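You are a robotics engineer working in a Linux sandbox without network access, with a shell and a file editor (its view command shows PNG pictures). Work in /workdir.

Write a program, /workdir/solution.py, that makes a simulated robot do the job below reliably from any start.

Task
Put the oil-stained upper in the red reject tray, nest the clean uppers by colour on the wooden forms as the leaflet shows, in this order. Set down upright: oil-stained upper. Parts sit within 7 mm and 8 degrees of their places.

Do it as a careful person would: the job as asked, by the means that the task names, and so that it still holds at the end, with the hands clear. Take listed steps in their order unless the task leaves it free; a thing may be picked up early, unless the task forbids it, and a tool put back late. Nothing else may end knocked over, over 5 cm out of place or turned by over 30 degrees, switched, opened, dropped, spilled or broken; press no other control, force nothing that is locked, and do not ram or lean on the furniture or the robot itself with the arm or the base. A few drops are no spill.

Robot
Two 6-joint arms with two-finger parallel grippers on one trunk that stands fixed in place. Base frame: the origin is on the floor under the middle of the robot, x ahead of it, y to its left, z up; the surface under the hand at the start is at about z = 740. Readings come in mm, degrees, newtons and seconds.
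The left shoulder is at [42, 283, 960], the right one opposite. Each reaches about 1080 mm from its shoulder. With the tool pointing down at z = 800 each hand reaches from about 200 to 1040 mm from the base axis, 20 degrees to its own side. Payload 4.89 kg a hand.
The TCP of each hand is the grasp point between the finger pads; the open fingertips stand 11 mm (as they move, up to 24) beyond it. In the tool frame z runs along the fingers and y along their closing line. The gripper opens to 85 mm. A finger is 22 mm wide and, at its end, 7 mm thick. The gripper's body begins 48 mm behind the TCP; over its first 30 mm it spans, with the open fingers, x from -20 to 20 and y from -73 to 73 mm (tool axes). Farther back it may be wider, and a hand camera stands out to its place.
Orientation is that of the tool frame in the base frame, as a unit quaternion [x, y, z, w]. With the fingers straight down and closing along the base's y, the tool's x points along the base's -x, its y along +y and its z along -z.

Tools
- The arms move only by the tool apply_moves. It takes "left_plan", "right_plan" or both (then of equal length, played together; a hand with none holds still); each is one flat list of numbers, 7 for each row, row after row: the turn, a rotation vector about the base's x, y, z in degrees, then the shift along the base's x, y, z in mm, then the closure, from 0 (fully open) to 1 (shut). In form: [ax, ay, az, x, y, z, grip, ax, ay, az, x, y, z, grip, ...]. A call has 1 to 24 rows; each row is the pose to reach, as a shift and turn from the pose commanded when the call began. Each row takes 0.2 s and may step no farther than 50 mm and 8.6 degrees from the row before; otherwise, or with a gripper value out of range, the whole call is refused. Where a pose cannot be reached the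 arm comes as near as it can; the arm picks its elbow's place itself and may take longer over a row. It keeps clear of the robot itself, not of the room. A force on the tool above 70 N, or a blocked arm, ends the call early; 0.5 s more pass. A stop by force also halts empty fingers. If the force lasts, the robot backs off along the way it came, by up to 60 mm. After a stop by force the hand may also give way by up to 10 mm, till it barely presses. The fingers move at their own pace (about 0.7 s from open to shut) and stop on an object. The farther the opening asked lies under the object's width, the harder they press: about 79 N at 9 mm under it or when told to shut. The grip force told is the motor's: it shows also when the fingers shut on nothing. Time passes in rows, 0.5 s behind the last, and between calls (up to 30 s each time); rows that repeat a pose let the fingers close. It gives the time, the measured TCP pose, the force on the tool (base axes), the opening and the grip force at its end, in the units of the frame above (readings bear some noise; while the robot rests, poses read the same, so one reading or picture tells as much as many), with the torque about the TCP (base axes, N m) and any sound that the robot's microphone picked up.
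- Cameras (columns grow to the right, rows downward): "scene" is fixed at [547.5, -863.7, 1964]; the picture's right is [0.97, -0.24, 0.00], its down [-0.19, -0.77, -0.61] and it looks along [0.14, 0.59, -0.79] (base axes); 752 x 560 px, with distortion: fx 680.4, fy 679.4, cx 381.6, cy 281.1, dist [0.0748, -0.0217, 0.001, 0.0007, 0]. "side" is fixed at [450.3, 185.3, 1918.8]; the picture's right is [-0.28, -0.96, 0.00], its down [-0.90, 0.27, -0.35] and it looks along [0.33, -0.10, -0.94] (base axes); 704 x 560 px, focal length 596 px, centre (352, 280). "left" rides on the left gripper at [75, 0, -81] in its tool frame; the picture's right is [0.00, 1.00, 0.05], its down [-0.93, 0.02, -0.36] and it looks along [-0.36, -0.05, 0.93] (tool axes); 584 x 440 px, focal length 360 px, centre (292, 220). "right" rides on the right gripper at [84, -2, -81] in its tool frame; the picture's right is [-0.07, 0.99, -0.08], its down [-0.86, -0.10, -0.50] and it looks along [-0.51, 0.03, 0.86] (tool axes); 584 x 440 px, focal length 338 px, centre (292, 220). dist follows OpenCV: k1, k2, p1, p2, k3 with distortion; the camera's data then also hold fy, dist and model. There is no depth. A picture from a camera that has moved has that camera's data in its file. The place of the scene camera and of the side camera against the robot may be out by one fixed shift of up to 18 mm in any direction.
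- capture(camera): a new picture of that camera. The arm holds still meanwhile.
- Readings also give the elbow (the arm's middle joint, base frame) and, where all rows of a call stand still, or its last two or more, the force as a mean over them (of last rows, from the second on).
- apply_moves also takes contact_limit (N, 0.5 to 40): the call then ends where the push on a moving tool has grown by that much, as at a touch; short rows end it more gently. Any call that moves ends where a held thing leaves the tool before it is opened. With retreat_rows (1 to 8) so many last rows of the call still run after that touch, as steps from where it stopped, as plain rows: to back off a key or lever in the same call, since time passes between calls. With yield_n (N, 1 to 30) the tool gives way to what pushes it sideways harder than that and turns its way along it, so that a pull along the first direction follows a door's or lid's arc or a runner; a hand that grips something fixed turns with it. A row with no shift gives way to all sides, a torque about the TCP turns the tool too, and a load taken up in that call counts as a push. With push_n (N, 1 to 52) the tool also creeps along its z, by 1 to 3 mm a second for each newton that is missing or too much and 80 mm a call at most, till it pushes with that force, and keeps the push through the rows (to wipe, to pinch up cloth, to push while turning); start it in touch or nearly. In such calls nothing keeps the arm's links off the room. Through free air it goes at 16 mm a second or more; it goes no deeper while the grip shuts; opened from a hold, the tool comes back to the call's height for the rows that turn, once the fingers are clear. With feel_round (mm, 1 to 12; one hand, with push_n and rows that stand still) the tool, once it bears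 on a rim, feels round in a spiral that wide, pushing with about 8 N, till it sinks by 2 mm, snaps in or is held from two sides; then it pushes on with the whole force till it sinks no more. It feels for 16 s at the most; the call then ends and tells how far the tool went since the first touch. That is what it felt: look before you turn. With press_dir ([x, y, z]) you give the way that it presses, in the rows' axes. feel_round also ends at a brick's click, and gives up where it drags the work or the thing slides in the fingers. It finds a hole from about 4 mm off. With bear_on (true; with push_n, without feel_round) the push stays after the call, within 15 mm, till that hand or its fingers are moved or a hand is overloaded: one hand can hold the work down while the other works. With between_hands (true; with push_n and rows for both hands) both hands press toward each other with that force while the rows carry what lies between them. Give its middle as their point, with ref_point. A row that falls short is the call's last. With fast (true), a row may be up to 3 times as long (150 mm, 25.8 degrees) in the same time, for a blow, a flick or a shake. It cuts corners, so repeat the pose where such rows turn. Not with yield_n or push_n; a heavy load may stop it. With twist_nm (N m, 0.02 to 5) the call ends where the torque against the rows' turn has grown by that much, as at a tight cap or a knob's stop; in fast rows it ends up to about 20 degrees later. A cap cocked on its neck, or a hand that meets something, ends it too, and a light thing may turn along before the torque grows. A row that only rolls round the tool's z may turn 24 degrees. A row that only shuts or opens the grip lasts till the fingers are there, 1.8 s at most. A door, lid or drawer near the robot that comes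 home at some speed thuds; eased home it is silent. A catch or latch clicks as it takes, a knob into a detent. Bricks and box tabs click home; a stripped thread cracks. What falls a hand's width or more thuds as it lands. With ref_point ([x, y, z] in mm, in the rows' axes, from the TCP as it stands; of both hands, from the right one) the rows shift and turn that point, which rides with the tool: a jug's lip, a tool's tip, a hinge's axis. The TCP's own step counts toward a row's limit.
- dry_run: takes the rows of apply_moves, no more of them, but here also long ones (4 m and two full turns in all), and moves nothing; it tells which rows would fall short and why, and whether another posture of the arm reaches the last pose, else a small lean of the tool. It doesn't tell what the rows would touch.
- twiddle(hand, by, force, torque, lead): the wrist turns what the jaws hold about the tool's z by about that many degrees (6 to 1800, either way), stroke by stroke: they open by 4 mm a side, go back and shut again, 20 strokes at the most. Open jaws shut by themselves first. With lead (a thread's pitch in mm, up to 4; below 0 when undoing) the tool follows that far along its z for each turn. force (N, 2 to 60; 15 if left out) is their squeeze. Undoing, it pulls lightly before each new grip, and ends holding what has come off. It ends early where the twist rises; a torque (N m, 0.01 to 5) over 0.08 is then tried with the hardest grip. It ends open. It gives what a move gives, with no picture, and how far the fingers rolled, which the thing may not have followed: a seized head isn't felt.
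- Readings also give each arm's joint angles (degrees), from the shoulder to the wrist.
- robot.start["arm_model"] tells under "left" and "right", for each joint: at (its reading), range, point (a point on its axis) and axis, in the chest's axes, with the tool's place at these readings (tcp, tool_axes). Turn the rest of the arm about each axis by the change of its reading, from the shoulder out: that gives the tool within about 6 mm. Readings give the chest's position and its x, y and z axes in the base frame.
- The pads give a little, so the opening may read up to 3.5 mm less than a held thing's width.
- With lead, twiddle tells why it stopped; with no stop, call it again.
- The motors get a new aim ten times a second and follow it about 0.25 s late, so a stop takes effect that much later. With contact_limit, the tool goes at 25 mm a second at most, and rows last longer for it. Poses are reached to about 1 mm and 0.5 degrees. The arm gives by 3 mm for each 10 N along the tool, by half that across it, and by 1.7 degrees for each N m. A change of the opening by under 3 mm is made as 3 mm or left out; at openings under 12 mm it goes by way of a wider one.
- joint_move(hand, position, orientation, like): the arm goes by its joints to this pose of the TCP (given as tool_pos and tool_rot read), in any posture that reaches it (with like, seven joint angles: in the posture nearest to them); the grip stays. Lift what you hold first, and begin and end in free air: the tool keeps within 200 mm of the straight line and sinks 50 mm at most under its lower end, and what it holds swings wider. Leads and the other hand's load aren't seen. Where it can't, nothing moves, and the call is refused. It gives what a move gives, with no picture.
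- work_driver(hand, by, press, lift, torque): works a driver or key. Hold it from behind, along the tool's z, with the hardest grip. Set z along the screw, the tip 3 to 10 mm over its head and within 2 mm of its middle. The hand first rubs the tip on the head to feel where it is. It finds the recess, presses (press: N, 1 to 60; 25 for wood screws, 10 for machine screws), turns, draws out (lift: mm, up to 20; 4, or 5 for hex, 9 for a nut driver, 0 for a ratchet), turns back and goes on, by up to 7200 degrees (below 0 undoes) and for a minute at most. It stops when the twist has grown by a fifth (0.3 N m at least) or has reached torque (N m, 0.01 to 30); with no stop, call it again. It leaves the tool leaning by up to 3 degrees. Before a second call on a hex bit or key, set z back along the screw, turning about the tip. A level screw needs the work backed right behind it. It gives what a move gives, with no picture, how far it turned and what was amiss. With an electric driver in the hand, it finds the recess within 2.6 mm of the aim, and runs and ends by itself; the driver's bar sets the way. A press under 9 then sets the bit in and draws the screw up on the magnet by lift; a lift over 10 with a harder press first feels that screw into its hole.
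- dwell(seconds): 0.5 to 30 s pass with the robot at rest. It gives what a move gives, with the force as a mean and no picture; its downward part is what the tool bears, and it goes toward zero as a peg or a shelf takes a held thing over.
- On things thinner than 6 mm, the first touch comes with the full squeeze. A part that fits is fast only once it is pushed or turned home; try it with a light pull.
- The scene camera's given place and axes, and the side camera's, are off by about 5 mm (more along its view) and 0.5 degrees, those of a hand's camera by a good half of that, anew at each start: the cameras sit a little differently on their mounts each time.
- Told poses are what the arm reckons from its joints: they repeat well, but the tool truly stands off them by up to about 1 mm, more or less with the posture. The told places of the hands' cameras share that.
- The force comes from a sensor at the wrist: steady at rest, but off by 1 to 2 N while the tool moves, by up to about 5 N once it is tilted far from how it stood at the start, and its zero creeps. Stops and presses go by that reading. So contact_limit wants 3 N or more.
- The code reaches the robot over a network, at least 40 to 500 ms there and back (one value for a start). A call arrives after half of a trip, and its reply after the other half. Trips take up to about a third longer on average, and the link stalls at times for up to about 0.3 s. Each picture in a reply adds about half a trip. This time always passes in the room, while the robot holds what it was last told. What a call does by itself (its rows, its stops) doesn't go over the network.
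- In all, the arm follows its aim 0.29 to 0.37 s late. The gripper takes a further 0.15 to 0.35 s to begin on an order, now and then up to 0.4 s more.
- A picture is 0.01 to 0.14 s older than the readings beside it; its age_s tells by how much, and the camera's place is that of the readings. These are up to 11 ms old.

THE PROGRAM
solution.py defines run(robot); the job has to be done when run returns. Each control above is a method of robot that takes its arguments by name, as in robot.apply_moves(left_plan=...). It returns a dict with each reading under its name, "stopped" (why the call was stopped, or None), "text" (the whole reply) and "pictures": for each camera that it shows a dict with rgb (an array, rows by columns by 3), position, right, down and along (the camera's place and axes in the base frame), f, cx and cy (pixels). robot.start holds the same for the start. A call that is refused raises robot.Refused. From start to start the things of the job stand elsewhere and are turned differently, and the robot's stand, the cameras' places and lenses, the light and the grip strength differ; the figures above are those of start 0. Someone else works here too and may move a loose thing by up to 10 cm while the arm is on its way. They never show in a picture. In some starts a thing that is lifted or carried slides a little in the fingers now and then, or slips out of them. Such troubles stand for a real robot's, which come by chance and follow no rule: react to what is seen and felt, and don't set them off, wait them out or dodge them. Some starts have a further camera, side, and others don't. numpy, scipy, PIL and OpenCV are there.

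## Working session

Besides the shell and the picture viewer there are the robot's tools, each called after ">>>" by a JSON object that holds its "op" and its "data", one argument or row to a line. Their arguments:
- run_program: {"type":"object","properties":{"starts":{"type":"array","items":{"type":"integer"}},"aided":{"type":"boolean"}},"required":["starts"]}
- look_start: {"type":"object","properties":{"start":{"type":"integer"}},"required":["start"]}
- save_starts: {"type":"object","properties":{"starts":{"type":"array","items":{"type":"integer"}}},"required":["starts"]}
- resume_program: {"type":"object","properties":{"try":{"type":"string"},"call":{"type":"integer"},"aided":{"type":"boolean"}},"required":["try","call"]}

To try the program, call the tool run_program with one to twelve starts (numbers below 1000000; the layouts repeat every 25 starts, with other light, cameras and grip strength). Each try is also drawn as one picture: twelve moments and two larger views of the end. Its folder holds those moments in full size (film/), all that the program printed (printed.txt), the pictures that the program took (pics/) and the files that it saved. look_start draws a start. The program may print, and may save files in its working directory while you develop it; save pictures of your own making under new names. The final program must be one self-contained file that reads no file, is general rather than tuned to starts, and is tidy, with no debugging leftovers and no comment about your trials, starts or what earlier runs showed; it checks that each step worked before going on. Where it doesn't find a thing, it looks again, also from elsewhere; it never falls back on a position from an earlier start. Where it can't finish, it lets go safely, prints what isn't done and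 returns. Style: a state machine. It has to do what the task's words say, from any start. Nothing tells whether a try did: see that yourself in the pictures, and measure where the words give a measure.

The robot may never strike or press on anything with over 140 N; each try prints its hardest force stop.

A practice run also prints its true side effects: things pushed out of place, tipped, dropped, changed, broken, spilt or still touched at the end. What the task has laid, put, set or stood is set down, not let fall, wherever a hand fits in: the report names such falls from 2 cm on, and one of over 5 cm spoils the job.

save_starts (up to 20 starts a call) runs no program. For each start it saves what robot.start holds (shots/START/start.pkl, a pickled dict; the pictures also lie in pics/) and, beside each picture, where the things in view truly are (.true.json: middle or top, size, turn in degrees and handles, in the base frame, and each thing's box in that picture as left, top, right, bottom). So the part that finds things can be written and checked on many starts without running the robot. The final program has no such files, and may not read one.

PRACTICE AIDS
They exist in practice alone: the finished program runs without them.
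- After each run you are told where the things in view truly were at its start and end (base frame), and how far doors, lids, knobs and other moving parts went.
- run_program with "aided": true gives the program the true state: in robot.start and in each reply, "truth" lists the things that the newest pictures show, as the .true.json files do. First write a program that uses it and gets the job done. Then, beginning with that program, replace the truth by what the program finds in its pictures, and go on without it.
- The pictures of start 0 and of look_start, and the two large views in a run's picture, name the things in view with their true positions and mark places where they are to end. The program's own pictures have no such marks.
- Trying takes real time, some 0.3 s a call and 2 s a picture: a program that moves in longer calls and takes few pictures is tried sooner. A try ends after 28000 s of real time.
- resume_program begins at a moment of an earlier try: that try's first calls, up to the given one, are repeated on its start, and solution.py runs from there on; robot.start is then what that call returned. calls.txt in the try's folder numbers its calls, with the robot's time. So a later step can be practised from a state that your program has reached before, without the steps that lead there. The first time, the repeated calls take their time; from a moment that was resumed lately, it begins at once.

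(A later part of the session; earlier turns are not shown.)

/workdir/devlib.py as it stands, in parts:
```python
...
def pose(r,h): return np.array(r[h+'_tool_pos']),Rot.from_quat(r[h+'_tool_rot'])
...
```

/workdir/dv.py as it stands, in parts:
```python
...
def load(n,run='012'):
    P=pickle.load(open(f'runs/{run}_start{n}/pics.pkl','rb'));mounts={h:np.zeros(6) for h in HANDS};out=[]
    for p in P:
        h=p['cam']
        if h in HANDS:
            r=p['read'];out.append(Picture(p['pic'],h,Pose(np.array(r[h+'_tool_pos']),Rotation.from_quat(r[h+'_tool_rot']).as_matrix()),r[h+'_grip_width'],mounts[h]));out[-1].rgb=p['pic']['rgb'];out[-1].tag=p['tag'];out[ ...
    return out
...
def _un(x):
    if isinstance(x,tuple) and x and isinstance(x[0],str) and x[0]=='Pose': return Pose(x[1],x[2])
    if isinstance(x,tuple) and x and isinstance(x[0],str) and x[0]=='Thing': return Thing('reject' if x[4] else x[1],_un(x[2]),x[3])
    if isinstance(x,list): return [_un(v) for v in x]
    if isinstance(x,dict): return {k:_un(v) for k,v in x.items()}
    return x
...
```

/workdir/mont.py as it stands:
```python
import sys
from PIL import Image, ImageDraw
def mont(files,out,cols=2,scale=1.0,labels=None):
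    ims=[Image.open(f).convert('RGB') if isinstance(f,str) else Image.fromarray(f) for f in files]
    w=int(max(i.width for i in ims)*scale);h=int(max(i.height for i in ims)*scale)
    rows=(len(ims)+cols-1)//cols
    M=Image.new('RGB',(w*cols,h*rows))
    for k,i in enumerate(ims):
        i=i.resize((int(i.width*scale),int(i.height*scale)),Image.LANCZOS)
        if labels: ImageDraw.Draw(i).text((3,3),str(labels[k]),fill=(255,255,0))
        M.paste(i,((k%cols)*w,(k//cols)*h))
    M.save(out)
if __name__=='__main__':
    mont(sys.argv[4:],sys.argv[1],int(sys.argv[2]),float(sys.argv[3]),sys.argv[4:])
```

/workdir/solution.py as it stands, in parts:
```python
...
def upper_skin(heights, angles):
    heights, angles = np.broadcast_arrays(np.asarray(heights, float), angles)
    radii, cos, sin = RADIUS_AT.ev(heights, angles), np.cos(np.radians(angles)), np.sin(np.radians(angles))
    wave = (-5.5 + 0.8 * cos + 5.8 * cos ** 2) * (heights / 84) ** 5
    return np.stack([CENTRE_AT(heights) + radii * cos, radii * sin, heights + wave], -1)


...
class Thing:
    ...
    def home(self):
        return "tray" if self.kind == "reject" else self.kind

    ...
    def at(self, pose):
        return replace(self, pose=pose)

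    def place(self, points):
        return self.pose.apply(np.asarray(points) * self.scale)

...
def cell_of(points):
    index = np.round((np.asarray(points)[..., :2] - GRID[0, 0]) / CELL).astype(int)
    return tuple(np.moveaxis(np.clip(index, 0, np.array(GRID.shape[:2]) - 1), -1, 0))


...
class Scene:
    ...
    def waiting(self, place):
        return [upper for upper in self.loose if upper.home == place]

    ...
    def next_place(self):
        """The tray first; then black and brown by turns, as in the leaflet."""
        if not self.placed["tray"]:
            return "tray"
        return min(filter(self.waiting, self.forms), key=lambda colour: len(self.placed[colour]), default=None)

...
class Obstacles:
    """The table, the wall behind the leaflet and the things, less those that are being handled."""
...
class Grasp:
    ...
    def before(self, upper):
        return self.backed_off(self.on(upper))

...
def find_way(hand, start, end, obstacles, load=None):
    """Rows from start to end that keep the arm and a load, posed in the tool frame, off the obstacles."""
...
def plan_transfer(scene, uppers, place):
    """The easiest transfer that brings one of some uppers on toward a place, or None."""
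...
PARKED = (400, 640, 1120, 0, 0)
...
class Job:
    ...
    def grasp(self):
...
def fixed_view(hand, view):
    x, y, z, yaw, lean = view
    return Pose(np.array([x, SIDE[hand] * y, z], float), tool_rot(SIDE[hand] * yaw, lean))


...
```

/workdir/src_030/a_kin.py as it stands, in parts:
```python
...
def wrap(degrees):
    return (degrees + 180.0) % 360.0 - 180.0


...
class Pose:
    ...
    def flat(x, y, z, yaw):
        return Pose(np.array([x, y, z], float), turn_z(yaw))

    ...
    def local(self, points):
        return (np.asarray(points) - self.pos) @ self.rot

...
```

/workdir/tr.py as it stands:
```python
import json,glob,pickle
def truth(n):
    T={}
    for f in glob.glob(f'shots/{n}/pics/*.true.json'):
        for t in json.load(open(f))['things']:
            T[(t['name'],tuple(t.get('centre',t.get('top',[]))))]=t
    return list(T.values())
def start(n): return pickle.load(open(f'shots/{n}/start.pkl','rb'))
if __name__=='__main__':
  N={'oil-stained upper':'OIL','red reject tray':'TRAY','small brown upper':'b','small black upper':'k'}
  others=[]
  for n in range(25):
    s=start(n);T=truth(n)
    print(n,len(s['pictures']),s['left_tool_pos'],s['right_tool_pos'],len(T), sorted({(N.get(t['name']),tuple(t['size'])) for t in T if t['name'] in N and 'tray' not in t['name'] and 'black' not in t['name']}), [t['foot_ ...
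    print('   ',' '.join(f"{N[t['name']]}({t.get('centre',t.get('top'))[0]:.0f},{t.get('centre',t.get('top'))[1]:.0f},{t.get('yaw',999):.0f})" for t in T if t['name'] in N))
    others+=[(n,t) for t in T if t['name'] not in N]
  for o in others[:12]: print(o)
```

View /workdir/runs/032_start1003/film.png

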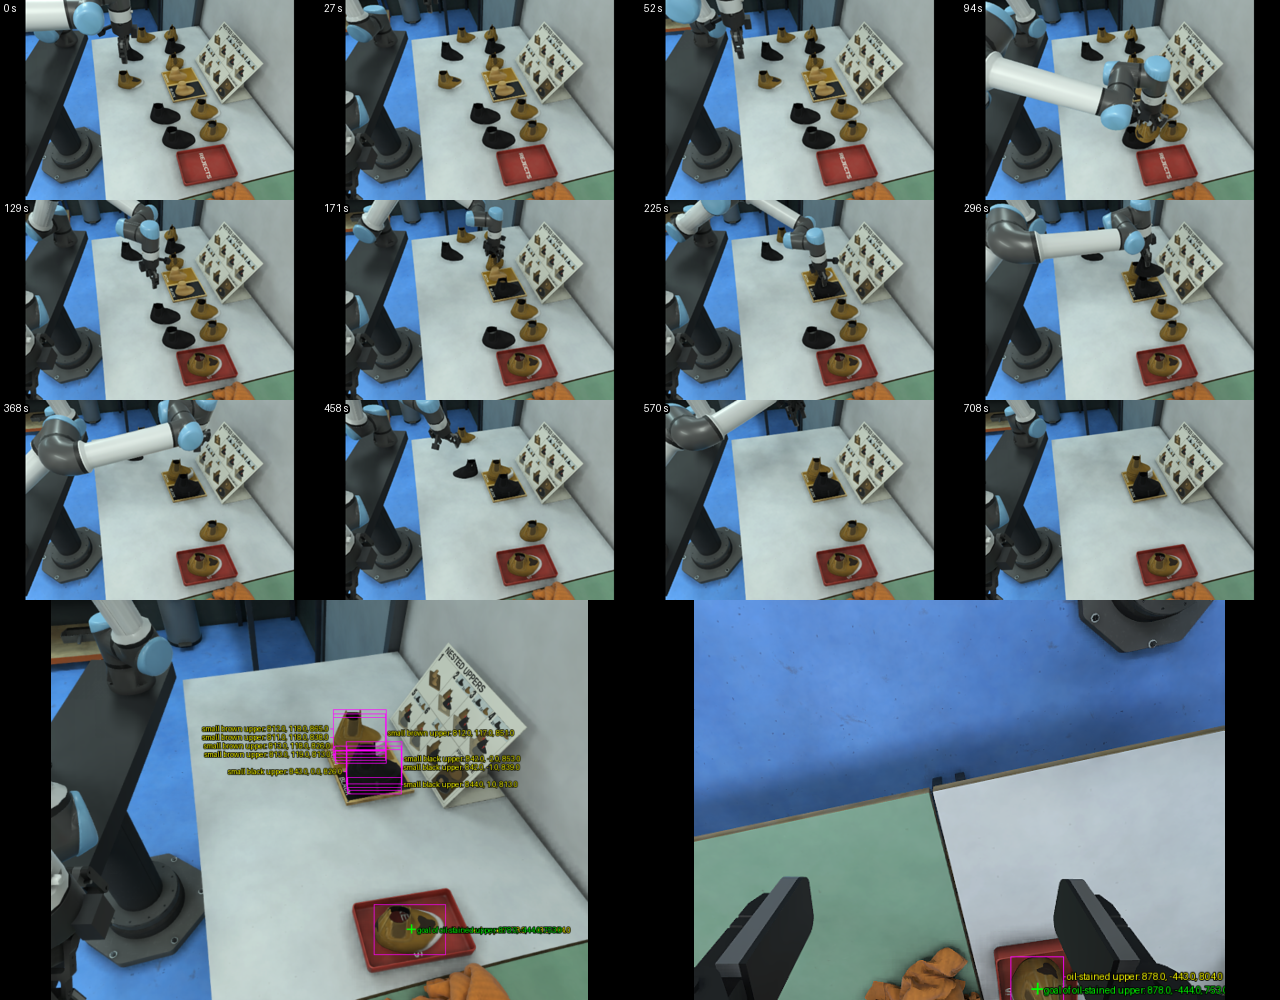

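```bash
cd /workdir && ls runs/032_start1003 runs/032_start1003/film; ls runs/032_start1003/pics | tail -8; cat runs/032_start1003/pics/$(ls runs/032_start1003/pics | grep json | tail -1); echo; tail -3 runs/032_start1003/calls.txt | cut -c1-200; ls shots/3 shots/3/pics; python - <<'EOF'
import json,glob
for f in sorted(glob.glob('/workdir/shots/3/pics/*scene*.true.json')):
    d=json.load(open(f))
    for t in (d if isinstance(d,list) else d.get('things',d)): print(t)
EOF
sed -n 1,60p dv.py
```

```text
runs/032_start1003:
calls.txt
film
film.png
pics
printed.txt
solution.py

runs/032_start1003/film:
00_0s.png
01_27s.png
02_52s.png
03_94s.png
04_129s.png
05_171s.png
06_225s.png
07_296s.png
08_368s.png
09_458s.png
10_570s.png
11_708s.png
337_right.json
337_right.png
339_right.json
339_right.png
341_right.json
341_right.png
343_right.json
343_right.png
{"position": [835.0, -675.4, 1078.6], "right": [-0.9909, 0.1291, 0.037], "down": [0.116, 0.6849, 0.7193], "along": [0.0675, 0.7171, -0.6936], "f": 366.0, "cx": 292.0, "cy": 220.0, "age_s": 0.043}
299 704.4 s apply_moves
300 704.7 s capture
301 708.2 s apply_moves
shots/3:
pics
start.pkl

shots/3/pics:
000_left.json
000_left.png
000_left.true.json
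000_right.json
000_right.png
000_right.true.json
000_scene.json
000_scene.png
000_scene.true.json
000_side.json
000_side.png
000_side.true.json
{'name': 'oil-stained upper', 'centre': [520.0, 67.0, 800.0], 'size': [157.0, 98.0, 103.0], 'yaw': 8.0, 'tilt': 0, 'foot_top_z': [749.0, 852.0], 'box': [248, 223, 327, 284]}
{'name': 'red reject tray', 'top': [878.0, -444.0, 753.0], 'size': [134.0, 216.0], 'yaw': 100.0}
{'name': 'small brown upper', 'centre': [795.0, 242.0, 801.0], 'size': [160.0, 101.0, 105.0], 'yaw': 45.0, 'tilt': 0, 'foot_top_z': [749.0, 853.0], 'box': [389, 178, 445, 233]}
{'name': 'small brown upper', 'centre': [601.0, 536.0, 801.0], 'size': [160.0, 101.0, 105.0], 'yaw': 17.0, 'tilt': 0, 'foot_top_z': [749.0, 853.0], 'box': [309, 128, 361, 172]}
{'name': 'small brown upper', 'centre': [928.0, -150.0, 801.0], 'size': [160.0, 101.0, 105.0], 'yaw': 3.0, 'tilt': 0, 'foot_top_z': [749.0, 853.0], 'box': [473, 284, 565, 353]}
{'name': 'small brown upper', 'centre': [952.0, -272.0, 801.0], 'size': [160.0, 101.0, 105.0], 'yaw': 23.0, 'tilt': 0, 'foot_top_z': [749.0, 853.0], 'box': [506, 336, 598, 412]}
{'name': 'small brown upper', 'centre': [779.0, 571.0, 801.0], 'size': [160.0, 101.0, 105.0], 'yaw': 97.0, 'tilt': 0, 'foot_top_z': [749.0, 853.0], 'box': [378, 119, 419, 165]}
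{'name': 'small black upper', 'centre': [715.0, -180.0, 801.0], 'size': [160.0, 101.0, 105.0], 'yaw': -1.0, 'tilt': 0, 'foot_top_z': [749.0, 853.0], 'box': [349, 300, 444, 371]}
{'name': 'small black upper', 'centre': [774.0, -316.0, 801.0], 'size': [160.0, 101.0, 105.0], 'yaw': 2.0, 'tilt': 0, 'foot_top_z': [749.0, 853.0], 'box': [390, 358, 495, 437]}
{'name': 'small black upper', 'centre': [506.0, 329.0, 801.0], 'size': [160.0, 101.0, 105.0], 'yaw': -19.0, 'tilt': 0, 'foot_top_z': [749.0, 853.0], 'box': [256, 157, 322, 214]}
{'name': 'small black upper', 'centre': [800.0, 409.0, 801.0], 'size': [160.0, 101.0, 105.0], 'yaw': 30.0, 'tilt': 0, 'foot_top_z': [749.0, 853.0], 'box': [383, 144, 442, 195]}
import glob,pickle,numpy as np,cv2,json
from mont import mont
DEBUG=False
for f in sorted(glob.glob('/workdir/src/*.py')): exec(compile(open(f).read(),f,'exec'),globals())
import tr
def load(n,run='012'):
    P=pickle.load(open(f'runs/{run}_start{n}/pics.pkl','rb'));mounts={h:np.zeros(6) for h in HANDS};out=[]
    for p in P:
        h=p['cam']
        if h in HANDS:
            r=p['read'];out.append(Picture(p['pic'],h,Pose(np.array(r[h+'_tool_pos']),Rotation.from_quat(r[h+'_tool_rot']).as_matrix()),r[h+'_grip_width'],mounts[h]));out[-1].rgb=p['pic']['rgb'];out[-1].tag=p['tag'];out[-1].truth=p['truth']
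    return out
SETS=[100,101,102,103,104,105,106,107,108,109,110,121]
def true_things(T):
    out=[]
    for t in T:
        if 'upper' in t['name']:
            out.append(Thing('black' if 'black' in t['name'] else 'brown',Pose.flat(*t['centre'][:2],t['foot_top_z'][0],t['yaw']),t['size'][0]/149,'oil' in t['name']))
    return out
def draw(p,things,rgb=None):
    im=np.array(p.rgb if rgb is None else rgb).copy()
    for t in things:
        for parts,col in((BODIES[t.kind],(0,200,255)),(OUTLINES.get(t.kind),(255,0,255) if t.kind=='reject' else (0,255,0))):
            cv2.drawContours(im,cv2.findContours(t.silhouette(p,parts),cv2.RETR_EXTERNAL,cv2.CHAIN_APPROX_NONE)[0],-1,col,1)
    return im
np.set_printoptions(linewidth=200,suppress=True,precision=2)
def loadcal(n):
    c=pickle.load(open('/tmp/cal.pkl','rb'))[n];P=load(n)
    for p in P:p.mount[:]=c['M'][p.hand];p.update_camera()
    return P,c['z'],[Thing(k,Pose.flat(*p,y),s,st) for k,p,y,s,st in c['U']],Pose.flat(*c['b'][0],c['b'][1])
import os
from PIL import Image
def log(*a):
    if VERB: print('  ',*a)
VERB=False
def calls(d): return pickle.load(open(f'{d}/calls.pkl','rb'))
def pngs(d): return sorted((f for f in glob.glob(f'{d}/pics/*.png') if int(os.path.basename(f).split('_')[0])>0),key=lambda f:int(os.path.basename(f).split('_')[0]))
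def load2(d,mounts=None):
    mounts=mounts or {h:np.zeros(6) for h in HANDS};out=[];F=pngs(d)
    for i,(name,kw,r) in enumerate(calls(d)):
        if 'left_tool_pos' in r: rd=r
        if name=='capture' and kw['camera'] in HANDS:
            h=kw['camera'];data=dict(r['pictures'][h]);data['rgb']=np.array(Image.open(F[len(out)]).convert('RGB'))
            p=Picture(data,h,Pose(np.array(rd[h+'_tool_pos']),Rotation.from_quat(rd[h+'_tool_rot']).as_matrix()),rd[h+'_grip_width'],mounts[h]);p.rgb=data['rgb'];p.n=i;out.append(p)
    return out,mounts
NEW=[111,112,113,114,115,116,117,118,119,120,122,123]
def anyload(n):
    if n in NEW:return load2(f'runs/013_start{n}')
    P=load(n);return P,{'left':P[0].mount,'right':P[5].mount}
def _un(x):
    if isinstance(x,tuple) and x and isinstance(x[0],str) and x[0]=='Pose': return Pose(x[1],x[2])
    if isinstance(x,tuple) and x and isinstance(x[0],str) and x[0]=='Thing': return Thing('reject' if x[4] else x[1],_un(x[2]),x[3])
    if isinstance(x,list): return [_un(v) for v in x]
    if isinstance(x,dict): return {k:_un(v) for k,v in x.items()}
    return x
def fmt(p): return '%s %s' % (p.pos.round(1), Rotation.from_matrix(p.rot).as_rotvec(degrees=True).round(1))
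def casts(d,r):
    out={}
    for h in HANDS:
        data=dict(r['pictures'][h]);data['rgb']=np.array(Image.open(f'{d}/pics/000_{h}.png').convert('RGB'))
```

```bash
cd /workdir && sed -n 60,100p dv.py; cat feas.py; cat > forms.py <<'EOF'
from dv import *
out={}
for d in sorted(glob.glob('runs/02[4-9]*')+glob.glob('runs/03[01]*')):
    if not os.path.exists(d+'/rec.pkl'): continue
    try: P=pickle.load(open(d+'/rec.pkl','rb'))
    except Exception as e: continue
    if not P['snaps'] or not P['snaps'][0]['scene']: continue
    out.setdefault(int(d.split('start')[1])%25,[]).append((d,P['snaps'][0]['scene']))
pickle.dump(out,open('layouts.pkl','wb'))
import dv
for k in sorted(out):
    F=[dv._un(s['forms']) for d,s in out[k]]
    print(k,len(F),[(f['brown'].pose.pos.round(1).tolist(),round(f['brown'].pose.yaw,1)) for f in F[-3:]])
EOF
python forms.py
```

```text
        data=dict(r['pictures'][h]);data['rgb']=np.array(Image.open(f'{d}/pics/000_{h}.png').convert('RGB'))
        out[h]=Picture(data,h,Pose(np.array(r[h+'_tool_pos']),Rotation.from_quat(r[h+'_tool_rot']).as_matrix()),85.2,np.zeros(6)).cast
    return out
class Run:
    def __init__(s,name):
        s.d=name if os.path.isdir(str(name)) else sorted(glob.glob(f'/workdir/runs/*_start{name}'))[-1]
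        r=pickle.load(open(s.d+'/rec.pkl','rb'));s.calls=r['calls'];s.jpg=r['jpg'];s.snaps=r['snaps'];s.casts=casts(s.d,s.calls[0][2])
    def snap(s,i):
        x=_un(s.snaps[i])
        if x['scene']: S=Scene(0);vars(S).update(x['scene']);S.heaps=S.heaps or [c for c in [x['scene'].get('clutter',[])] if len(c)];x['scene']=S
        return x
    def reading(s,n):
        while 'left_tool_pos' not in s.calls[n][2]: n-=1
        return s.calls[n][2]
    def tool(s,n,h):
        rd=s.reading(n);return Pose(np.array(rd[h+'_tool_pos']),Rotation.from_quat(rd[h+'_tool_rot']).as_matrix())
    def pic(s,n,mounts=None):
        mounts=mounts or s.snaps[0]['mounts'];name,kw,r=s.calls[n];h=kw['camera'];data=dict(r['pictures'][h]);data['rgb']=cv2.imdecode(s.jpg[n],1)[...,::-1].copy()
        p=Picture(data,h,s.tool(n,h),s.reading(n)[h+'_grip_width'],mounts[h],s.casts[h]);p.rgb=data['rgb'];p.n=n;p.truth=r.get('truth');return p
    def pics(s,a,b,mounts=None): return [s.pic(n,mounts) for n in s.jpg if a<=n<=b]
import os;os.environ['OMP_NUM_THREADS']=os.environ['OPENBLAS_NUM_THREADS']='1'
from dv import *
import sys,time
from multiprocessing import Pool
cv2.setNumThreads(1)
def one(d):
    R=Run(d);out=[];x=R.snap(0);S0=x['scene'];S0.map_table(R.pics(0,x['n']))
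    for k in range(10):
        S=R.snap(0)['scene'];S.edge_distance,S.heaps,S.free_to_use=S0.edge_distance,S0.heaps,S0.free_to_use
        for u in S.waiting('tray'): u.kind='brown'
        u=S.loose[k];u.kind='reject';s='';t=time.time()
        for i in range(4):
            T=plan_transfer(S,[u],'tray')
            if T is None: s+='NONE';break
            s+=T.hand[0]+('' if T.grasp.part=='neck' else 'T')+('!' if T.grasp.cost>7 else '')
            if T.place: break
            u.pose=T.target
        out.append(s)
    return d[5:],out
if __name__=='__main__':
    D={int(d.split('start')[1])%25:d for d in sorted(glob.glob('runs/%s*'%sys.argv[1]))}
    with Pool(2) as p:
        for o in p.imap(one,D.values()): print(*o,flush=True)
0 3 [([829.2, 101.4, 753.1], np.float64(14.9)), ([828.9, 99.3, 752.4], np.float64(14.9)), ([828.2, 101.4, 752.8], np.float64(15.0))]
1 3 [([840.1, 44.7, 749.9], np.float64(11.9)), ([840.2, 44.4, 750.0], np.float64(12.0)), ([840.0, 43.8, 750.7], np.float64(11.9))]
2 2 [([813.4, -66.7, 747.3], np.float64(-8.2)), ([812.6, -68.1, 750.9], np.float64(-8.2))]
3 2 [([812.5, 118.0, 763.6], np.float64(14.3)), ([813.5, 117.7, 763.1], np.float64(14.3))]
4 3 [([772.6, -31.4, 745.0], np.float64(0.5)), ([772.3, -31.3, 745.4], np.float64(0.5)), ([774.1, -30.8, 746.9], np.float64(0.5))]
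5 2 [([827.9, 131.8, 760.1], np.float64(6.4)), ([827.4, 132.5, 759.5], np.float64(6.3))]
6 2 [([922.6, 98.6, 752.8], np.float64(2.2)), ([923.4, 99.6, 750.9], np.float64(2.0))]
7 3 [([893.2, -128.2, 756.8], np.float64(-8.3)), ([893.1, -128.1, 757.3], np.float64(-8.3)), ([893.0, -127.7, 758.7], np.float64(-8.2))]
8 3 [([828.7, 187.5, 741.6], np.float64(3.5)), ([829.0, 187.4, 741.0], np.float64(3.6)), ([828.0, 189.3, 743.0], np.float64(3.6))]
9 2 [([778.2, 95.7, 742.8], np.float64(-0.4)), ([777.2, 96.1, 742.6], np.float64(-0.3))]
10 2 [([753.9, -124.2, 756.6], np.float64(-8.6)), ([753.7, -124.2, 756.6], np.float64(-8.6))]
11 2 [([839.4, 171.0, 750.8], np.float64(7.7)), ([839.2, 170.8, 751.7], np.float64(7.6))]
12 2 [([792.9, 55.8, 757.0], np.float64(12.7)), ([793.4, 53.9, 758.0], np.float64(12.6))]
13 2 [([785.6, -43.7, 760.0], np.float64(-2.2)), ([785.3, -44.3, 760.2], np.float64(-2.2))]
14 1 [([809.0, 36.2, 756.2], np.float64(-11.3))]
15 1 [([827.2, -154.4, 758.5], np.float64(-13.4))]
16 2 [([793.4, 154.3, 754.9], np.float64(1.9)), ([792.6, 153.1, 755.9], np.float64(1.9))]
17 2 [([871.8, -25.2, 745.8], np.float64(-2.0)), ([868.8, -23.7, 749.5], np.float64(-2.0))]
18 2 [([785.2, -130.7, 746.0], np.float64(-9.3)), ([786.1, -130.1, 744.3], np.float64(-9.3))]
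19 2 [([783.8, -101.7, 756.4], np.float64(-7.1)), ([784.0, -100.6, 759.2], np.float64(-7.1))]
20 2 [([900.7, 33.4, 755.5], np.float64(-2.0)), ([899.5, 34.3, 756.1], np.float64(-1.9))]
21 2 [([867.1, 38.7, 761.8], np.float64(-13.8)), ([868.3, 39.0, 760.6], np.float64(-13.9))]
22 2 [([783.4, 47.6, 750.5], np.float64(10.5)), ([783.0, 45.6, 750.8], np.float64(10.6))]
23 2 [([775.3, -120.5, 746.5], np.float64(-7.2)), ([777.1, -121.9, 745.4], np.float64(-7.2))]
24 1 [([781.1, 176.5, 760.7], np.float64(6.2))]
```

```bash
cd /workdir && cat > ends.txt <<'EOF'
1000 | 884 -442 10 883 -443 100 | 827 100 823 14, 829 102 800 15, 826 100 846 15, 828 101 811 14, 826 100 834 14 | 856 -11 835 14, 857 -10 812 15, 858 -9 800 16, 856 -10 823 15
1001 | 844 -516 5 844 -514 95 | 837 44 839 11, 839 45 802 12, 837 43 851 10, 837 44 826 11, 838 45 814 12 | 862 -78 839 10, 863 -77 826 11, 864 -76 814 12, 865 -75 802 13
1002 | 646 -603 -11 646 -604 80 | 811 -66 799 -7, 808 -67 835 -9, 809 -67 823 -9, 810 -66 811 -8, 808 -67 847 -9 | 794 -187 835 -9, 795 -186 811 -8, 794 -186 823 -8, 796 -186 799 -7
1003 | 878 -443 11 878 -444 100 | 813 119 813 13, 812 117 851 11, 811 118 838 12, 812 118 865 13, 813 118 826 12 | 844 1 813 15, 842 -1 839 13, 842 -2 853 12, 843 0 826 14
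1004 | 755 -565 -175 756 -566 95 | 770 -32 816 0, 769 -32 827 0, 770 -32 840 -1, 772 -31 793 1, 771 -32 804 0 | 777 -148 793 1, 776 -148 805 0, 774 -149 828 -1, 775 -149 816 0
1005 | 730 -417 16 731 -417 105 | 823 132 855 6, 823 133 832 6, 824 133 820 6, 823 132 843 6, 826 133 808 7 | 841 17 808 7, 839 16 820 6, 838 16 844 6, 838 16 832 6
1006 | 849 -440 9 849 -441 99 | 921 101 816 2, 920 101 828 2, 920 100 840 1, 923 101 804 2, 920 101 852 2 | 928 -20 816 2, 926 -20 840 2, 927 -20 828 2, 930 -20 804 2
1007 | 829 -674 162 830 -675 71 | 892 -129 808 -7, 892 -129 821 -8, 891 -129 833 -9, 889 -129 857 -8, 890 -129 845 -7 | 873 -247 846 -8, 876 -248 808 -9, 873 -248 833 -10, 875 -248 821 -9
1008 | 795 -352 -179 796 -352 91 | 826 188 814 2, 825 187 837 2, 827 188 802 3, 825 188 825 2, 828 189 791 4 | 835 75 791 5, 832 73 826 2, 834 74 803 4, 833 74 814 3
1009 | 705 -456 10 706 -459 99 | 776 97 792 0, 774 96 840 -1, 774 96 816 -2, 775 97 804 -1, 773 96 827 -2 | 774 -22 828 -1, 776 -22 804 0, 775 -22 816 -1, 777 -21 792 1
1010 | 614 -649 -2 614 -650 89 | 753 -122 807 -8, 750 -123 831 -10, 751 -123 819 -9, 750 -123 856 -10, 750 -123 843 -10 | 735 -244 807 -8, 733 -243 832 -7, 734 -245 819 -9, 733 -243 845 -6
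1011 | 813 -378 31 812 -378 119 | 837 168 828 7, 839 170 803 8, 836 168 853 7, 838 169 816 8, 836 168 840 7 | 856 49 803 8, 854 48 828 7, 855 48 816 7, 854 47 841 7
EOF
cat > meas.py <<'EOF'
from dv import *
import dv,sys
L=pickle.load(open('layouts.pkl','rb'))
for line in open('ends.txt'):
    n,rej,br,bl=line.split('|');n=int(n)
    if n<int(sys.argv[1]): continue
    x,y,a,X,Y,A=map(float,rej.split());s='%d reject %.1f mm %d deg'%(n,np.hypot(x-X,y-Y),abs((a-A)%180-90))
    for c,t in(('brown',br),('black',bl)):
        F=[dv._un(S['forms'])[c] for d,S in L[n%25]];U=np.array(sorted([list(map(float,u.split())) for u in t.split(',')],key=lambda u:u[2]))
        f=Pose.flat(*np.mean([q.pose.pos[:2] for q in F],0),U[0,2],np.mean([q.pose.yaw for q in F]));sc=np.mean([q.scale for q in F]);k=np.arange(len(U))
        e=f.local(U[:,:3])-np.column_stack([-1.0*k,0*k,11.4*sc*k])
        s+=' | %s x%d worst %.1f mm %.1f deg'%(c,len(U),np.linalg.norm(e,axis=1).max(),np.abs(wrap(U[:,3]-f.yaw)).max())
    print(s)
EOF
python meas.py 0
```

```text
1000 reject 1.4 mm 0 deg | brown x5 worst 1.3 mm 0.9 deg | black x4 worst 1.2 mm 1.1 deg
1001 reject 2.0 mm 0 deg | brown x5 worst 1.4 mm 1.9 deg | black x4 worst 1.4 mm 1.9 deg
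1002 reject 1.0 mm 1 deg | brown x5 worst 2.4 mm 1.2 deg | black x4 worst 1.2 mm 1.2 deg
1003 reject 1.0 mm 1 deg | brown x5 worst 4.3 mm 3.3 deg | black x4 worst 3.7 mm 2.3 deg
1004 reject 1.4 mm 0 deg | brown x5 worst 1.6 mm 1.5 deg | black x4 worst 3.5 mm 1.5 deg
1005 reject 1.0 mm 1 deg | brown x5 worst 3.0 mm 0.7 deg | black x4 worst 1.7 mm 0.7 deg
1006 reject 1.0 mm 0 deg | brown x5 worst 2.3 mm 1.1 deg | black x4 worst 3.0 mm 0.1 deg
1007 reject 1.4 mm 1 deg | brown x5 worst 2.2 mm 1.3 deg | black x4 worst 2.5 mm 1.7 deg
1008 reject 1.0 mm 0 deg | brown x5 worst 1.2 mm 1.5 deg | black x4 worst 1.7 mm 1.5 deg
1009 reject 3.2 mm 1 deg | brown x5 worst 2.1 mm 1.6 deg | black x4 worst 1.3 mm 1.4 deg
1010 reject 1.0 mm 1 deg | brown x5 worst 2.4 mm 1.4 deg | black x4 worst 2.3 mm 2.6 deg
1011 reject 1.0 mm 2 deg | brown x5 worst 2.7 mm 0.6 deg | black x4 worst 2.2 mm 0.6 deg
```

```bash
cd /workdir && cp solution.py final_032.py && cp -r src src_032 && cat > mc.py <<'EOF'
import os;os.environ['OMP_NUM_THREADS']=os.environ['OPENBLAS_NUM_THREADS']='1'
from dv import *
import dv,sys,time
from multiprocessing import Pool
cv2.setNumThreads(1)
L=pickle.load(open('layouts.pkl','rb'))
RIM=upper_skin(0,np.arange(-180,180,6.))
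def make(seed):
    rng=np.random.default_rng(seed);S=Scene(0);vars(S).update(dv._un(L[seed%25][-1][1]))
    for u in S.loose:
        room=S.room([u]);home=u.pose.pos
        for _ in range(60):
            p=Pose.flat(*(home[:2]+rng.normal(0,30,2)),S.table,rng.uniform(-180,180));rim=u.at(p).place(RIM);l=S.leaflet.local(rim)
            if (room[cell_of(rim)].min()>=14 and S.edge_distance[cell_of(rim)].min()>15 and not np.any((l[:,0]>-15)&(abs(l[:,1])<210))
                and l[:,0].max()<max(S.leaflet.local(v.place(RIM))[:,0].max() for v in S.loose)+5 and np.hypot(p.pos[0]-42,abs(p.pos[1])-283)<1080): u.pose=p;break
    K=[u.kind for u in S.loose];rng.shuffle(K)
    for u,k in zip(S.loose,K): u.kind=k
    return S
def one(seed):
    S=make(seed);s='';t=time.time();n=0
    while S.next_place() and n<25:
        n+=1;pl=S.next_place();T=plan_transfer(S,S.waiting(pl),pl)
        if T is None:
            due=S.waiting(pl);T=plan_transfer(S,[o for o in S.loose if any(0<np.linalg.norm(o.middle-u.neck)<190 for u in due)],None);s+='ROOM'
            if T is None: s+=' FAIL %s'%[(u.pose.pos.round().tolist(),round(u.pose.yaw)) for u in due];break
        ob=Obstacles(S)
        if not find_way(T.hand,fixed_view(T.hand,PARKED),T.grasp.before(T.upper),ob): s+='NOWAY'
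        s+=T.hand[0]+('' if T.grasp.part=='neck' else 'T')+('!' if T.grasp.cost>7 else '')+(' ' if T.place else '')
        T.upper.pose=T.target
        if T.place: S.loose.remove(T.upper);S.placed[T.place].append(T.upper)
    return seed,s+('LOOP' if n>=25 else ''),round(time.time()-t)
if __name__=='__main__':
    with Pool(2) as p:
        for o in p.imap(one,range(int(sys.argv[1]),int(sys.argv[2]))): print(*o,flush=True)
EOF
nohup python mc.py 0 300 > mc.txt 2>&1 &
sleep 45; cat mc.txt
```

```text
0 lr l l l l l r ll r rl  8
1 lr l l r l r l r l r  6
2 r l r l r l r l r r  6
3 r l l l l l l r l r  6
4 lr l l l r r l l r r  7
5 r l l l l l l l r rl  6
6 r r l l l l l ll l l  6
7 r r r r l r l r l rr  6
8 r r l l l l l l! r ll  7
9 lr l r l l r r ll r l  8
10 lr r l r r r r l r l  7
11 lr l l l l l r l l rl  7
```

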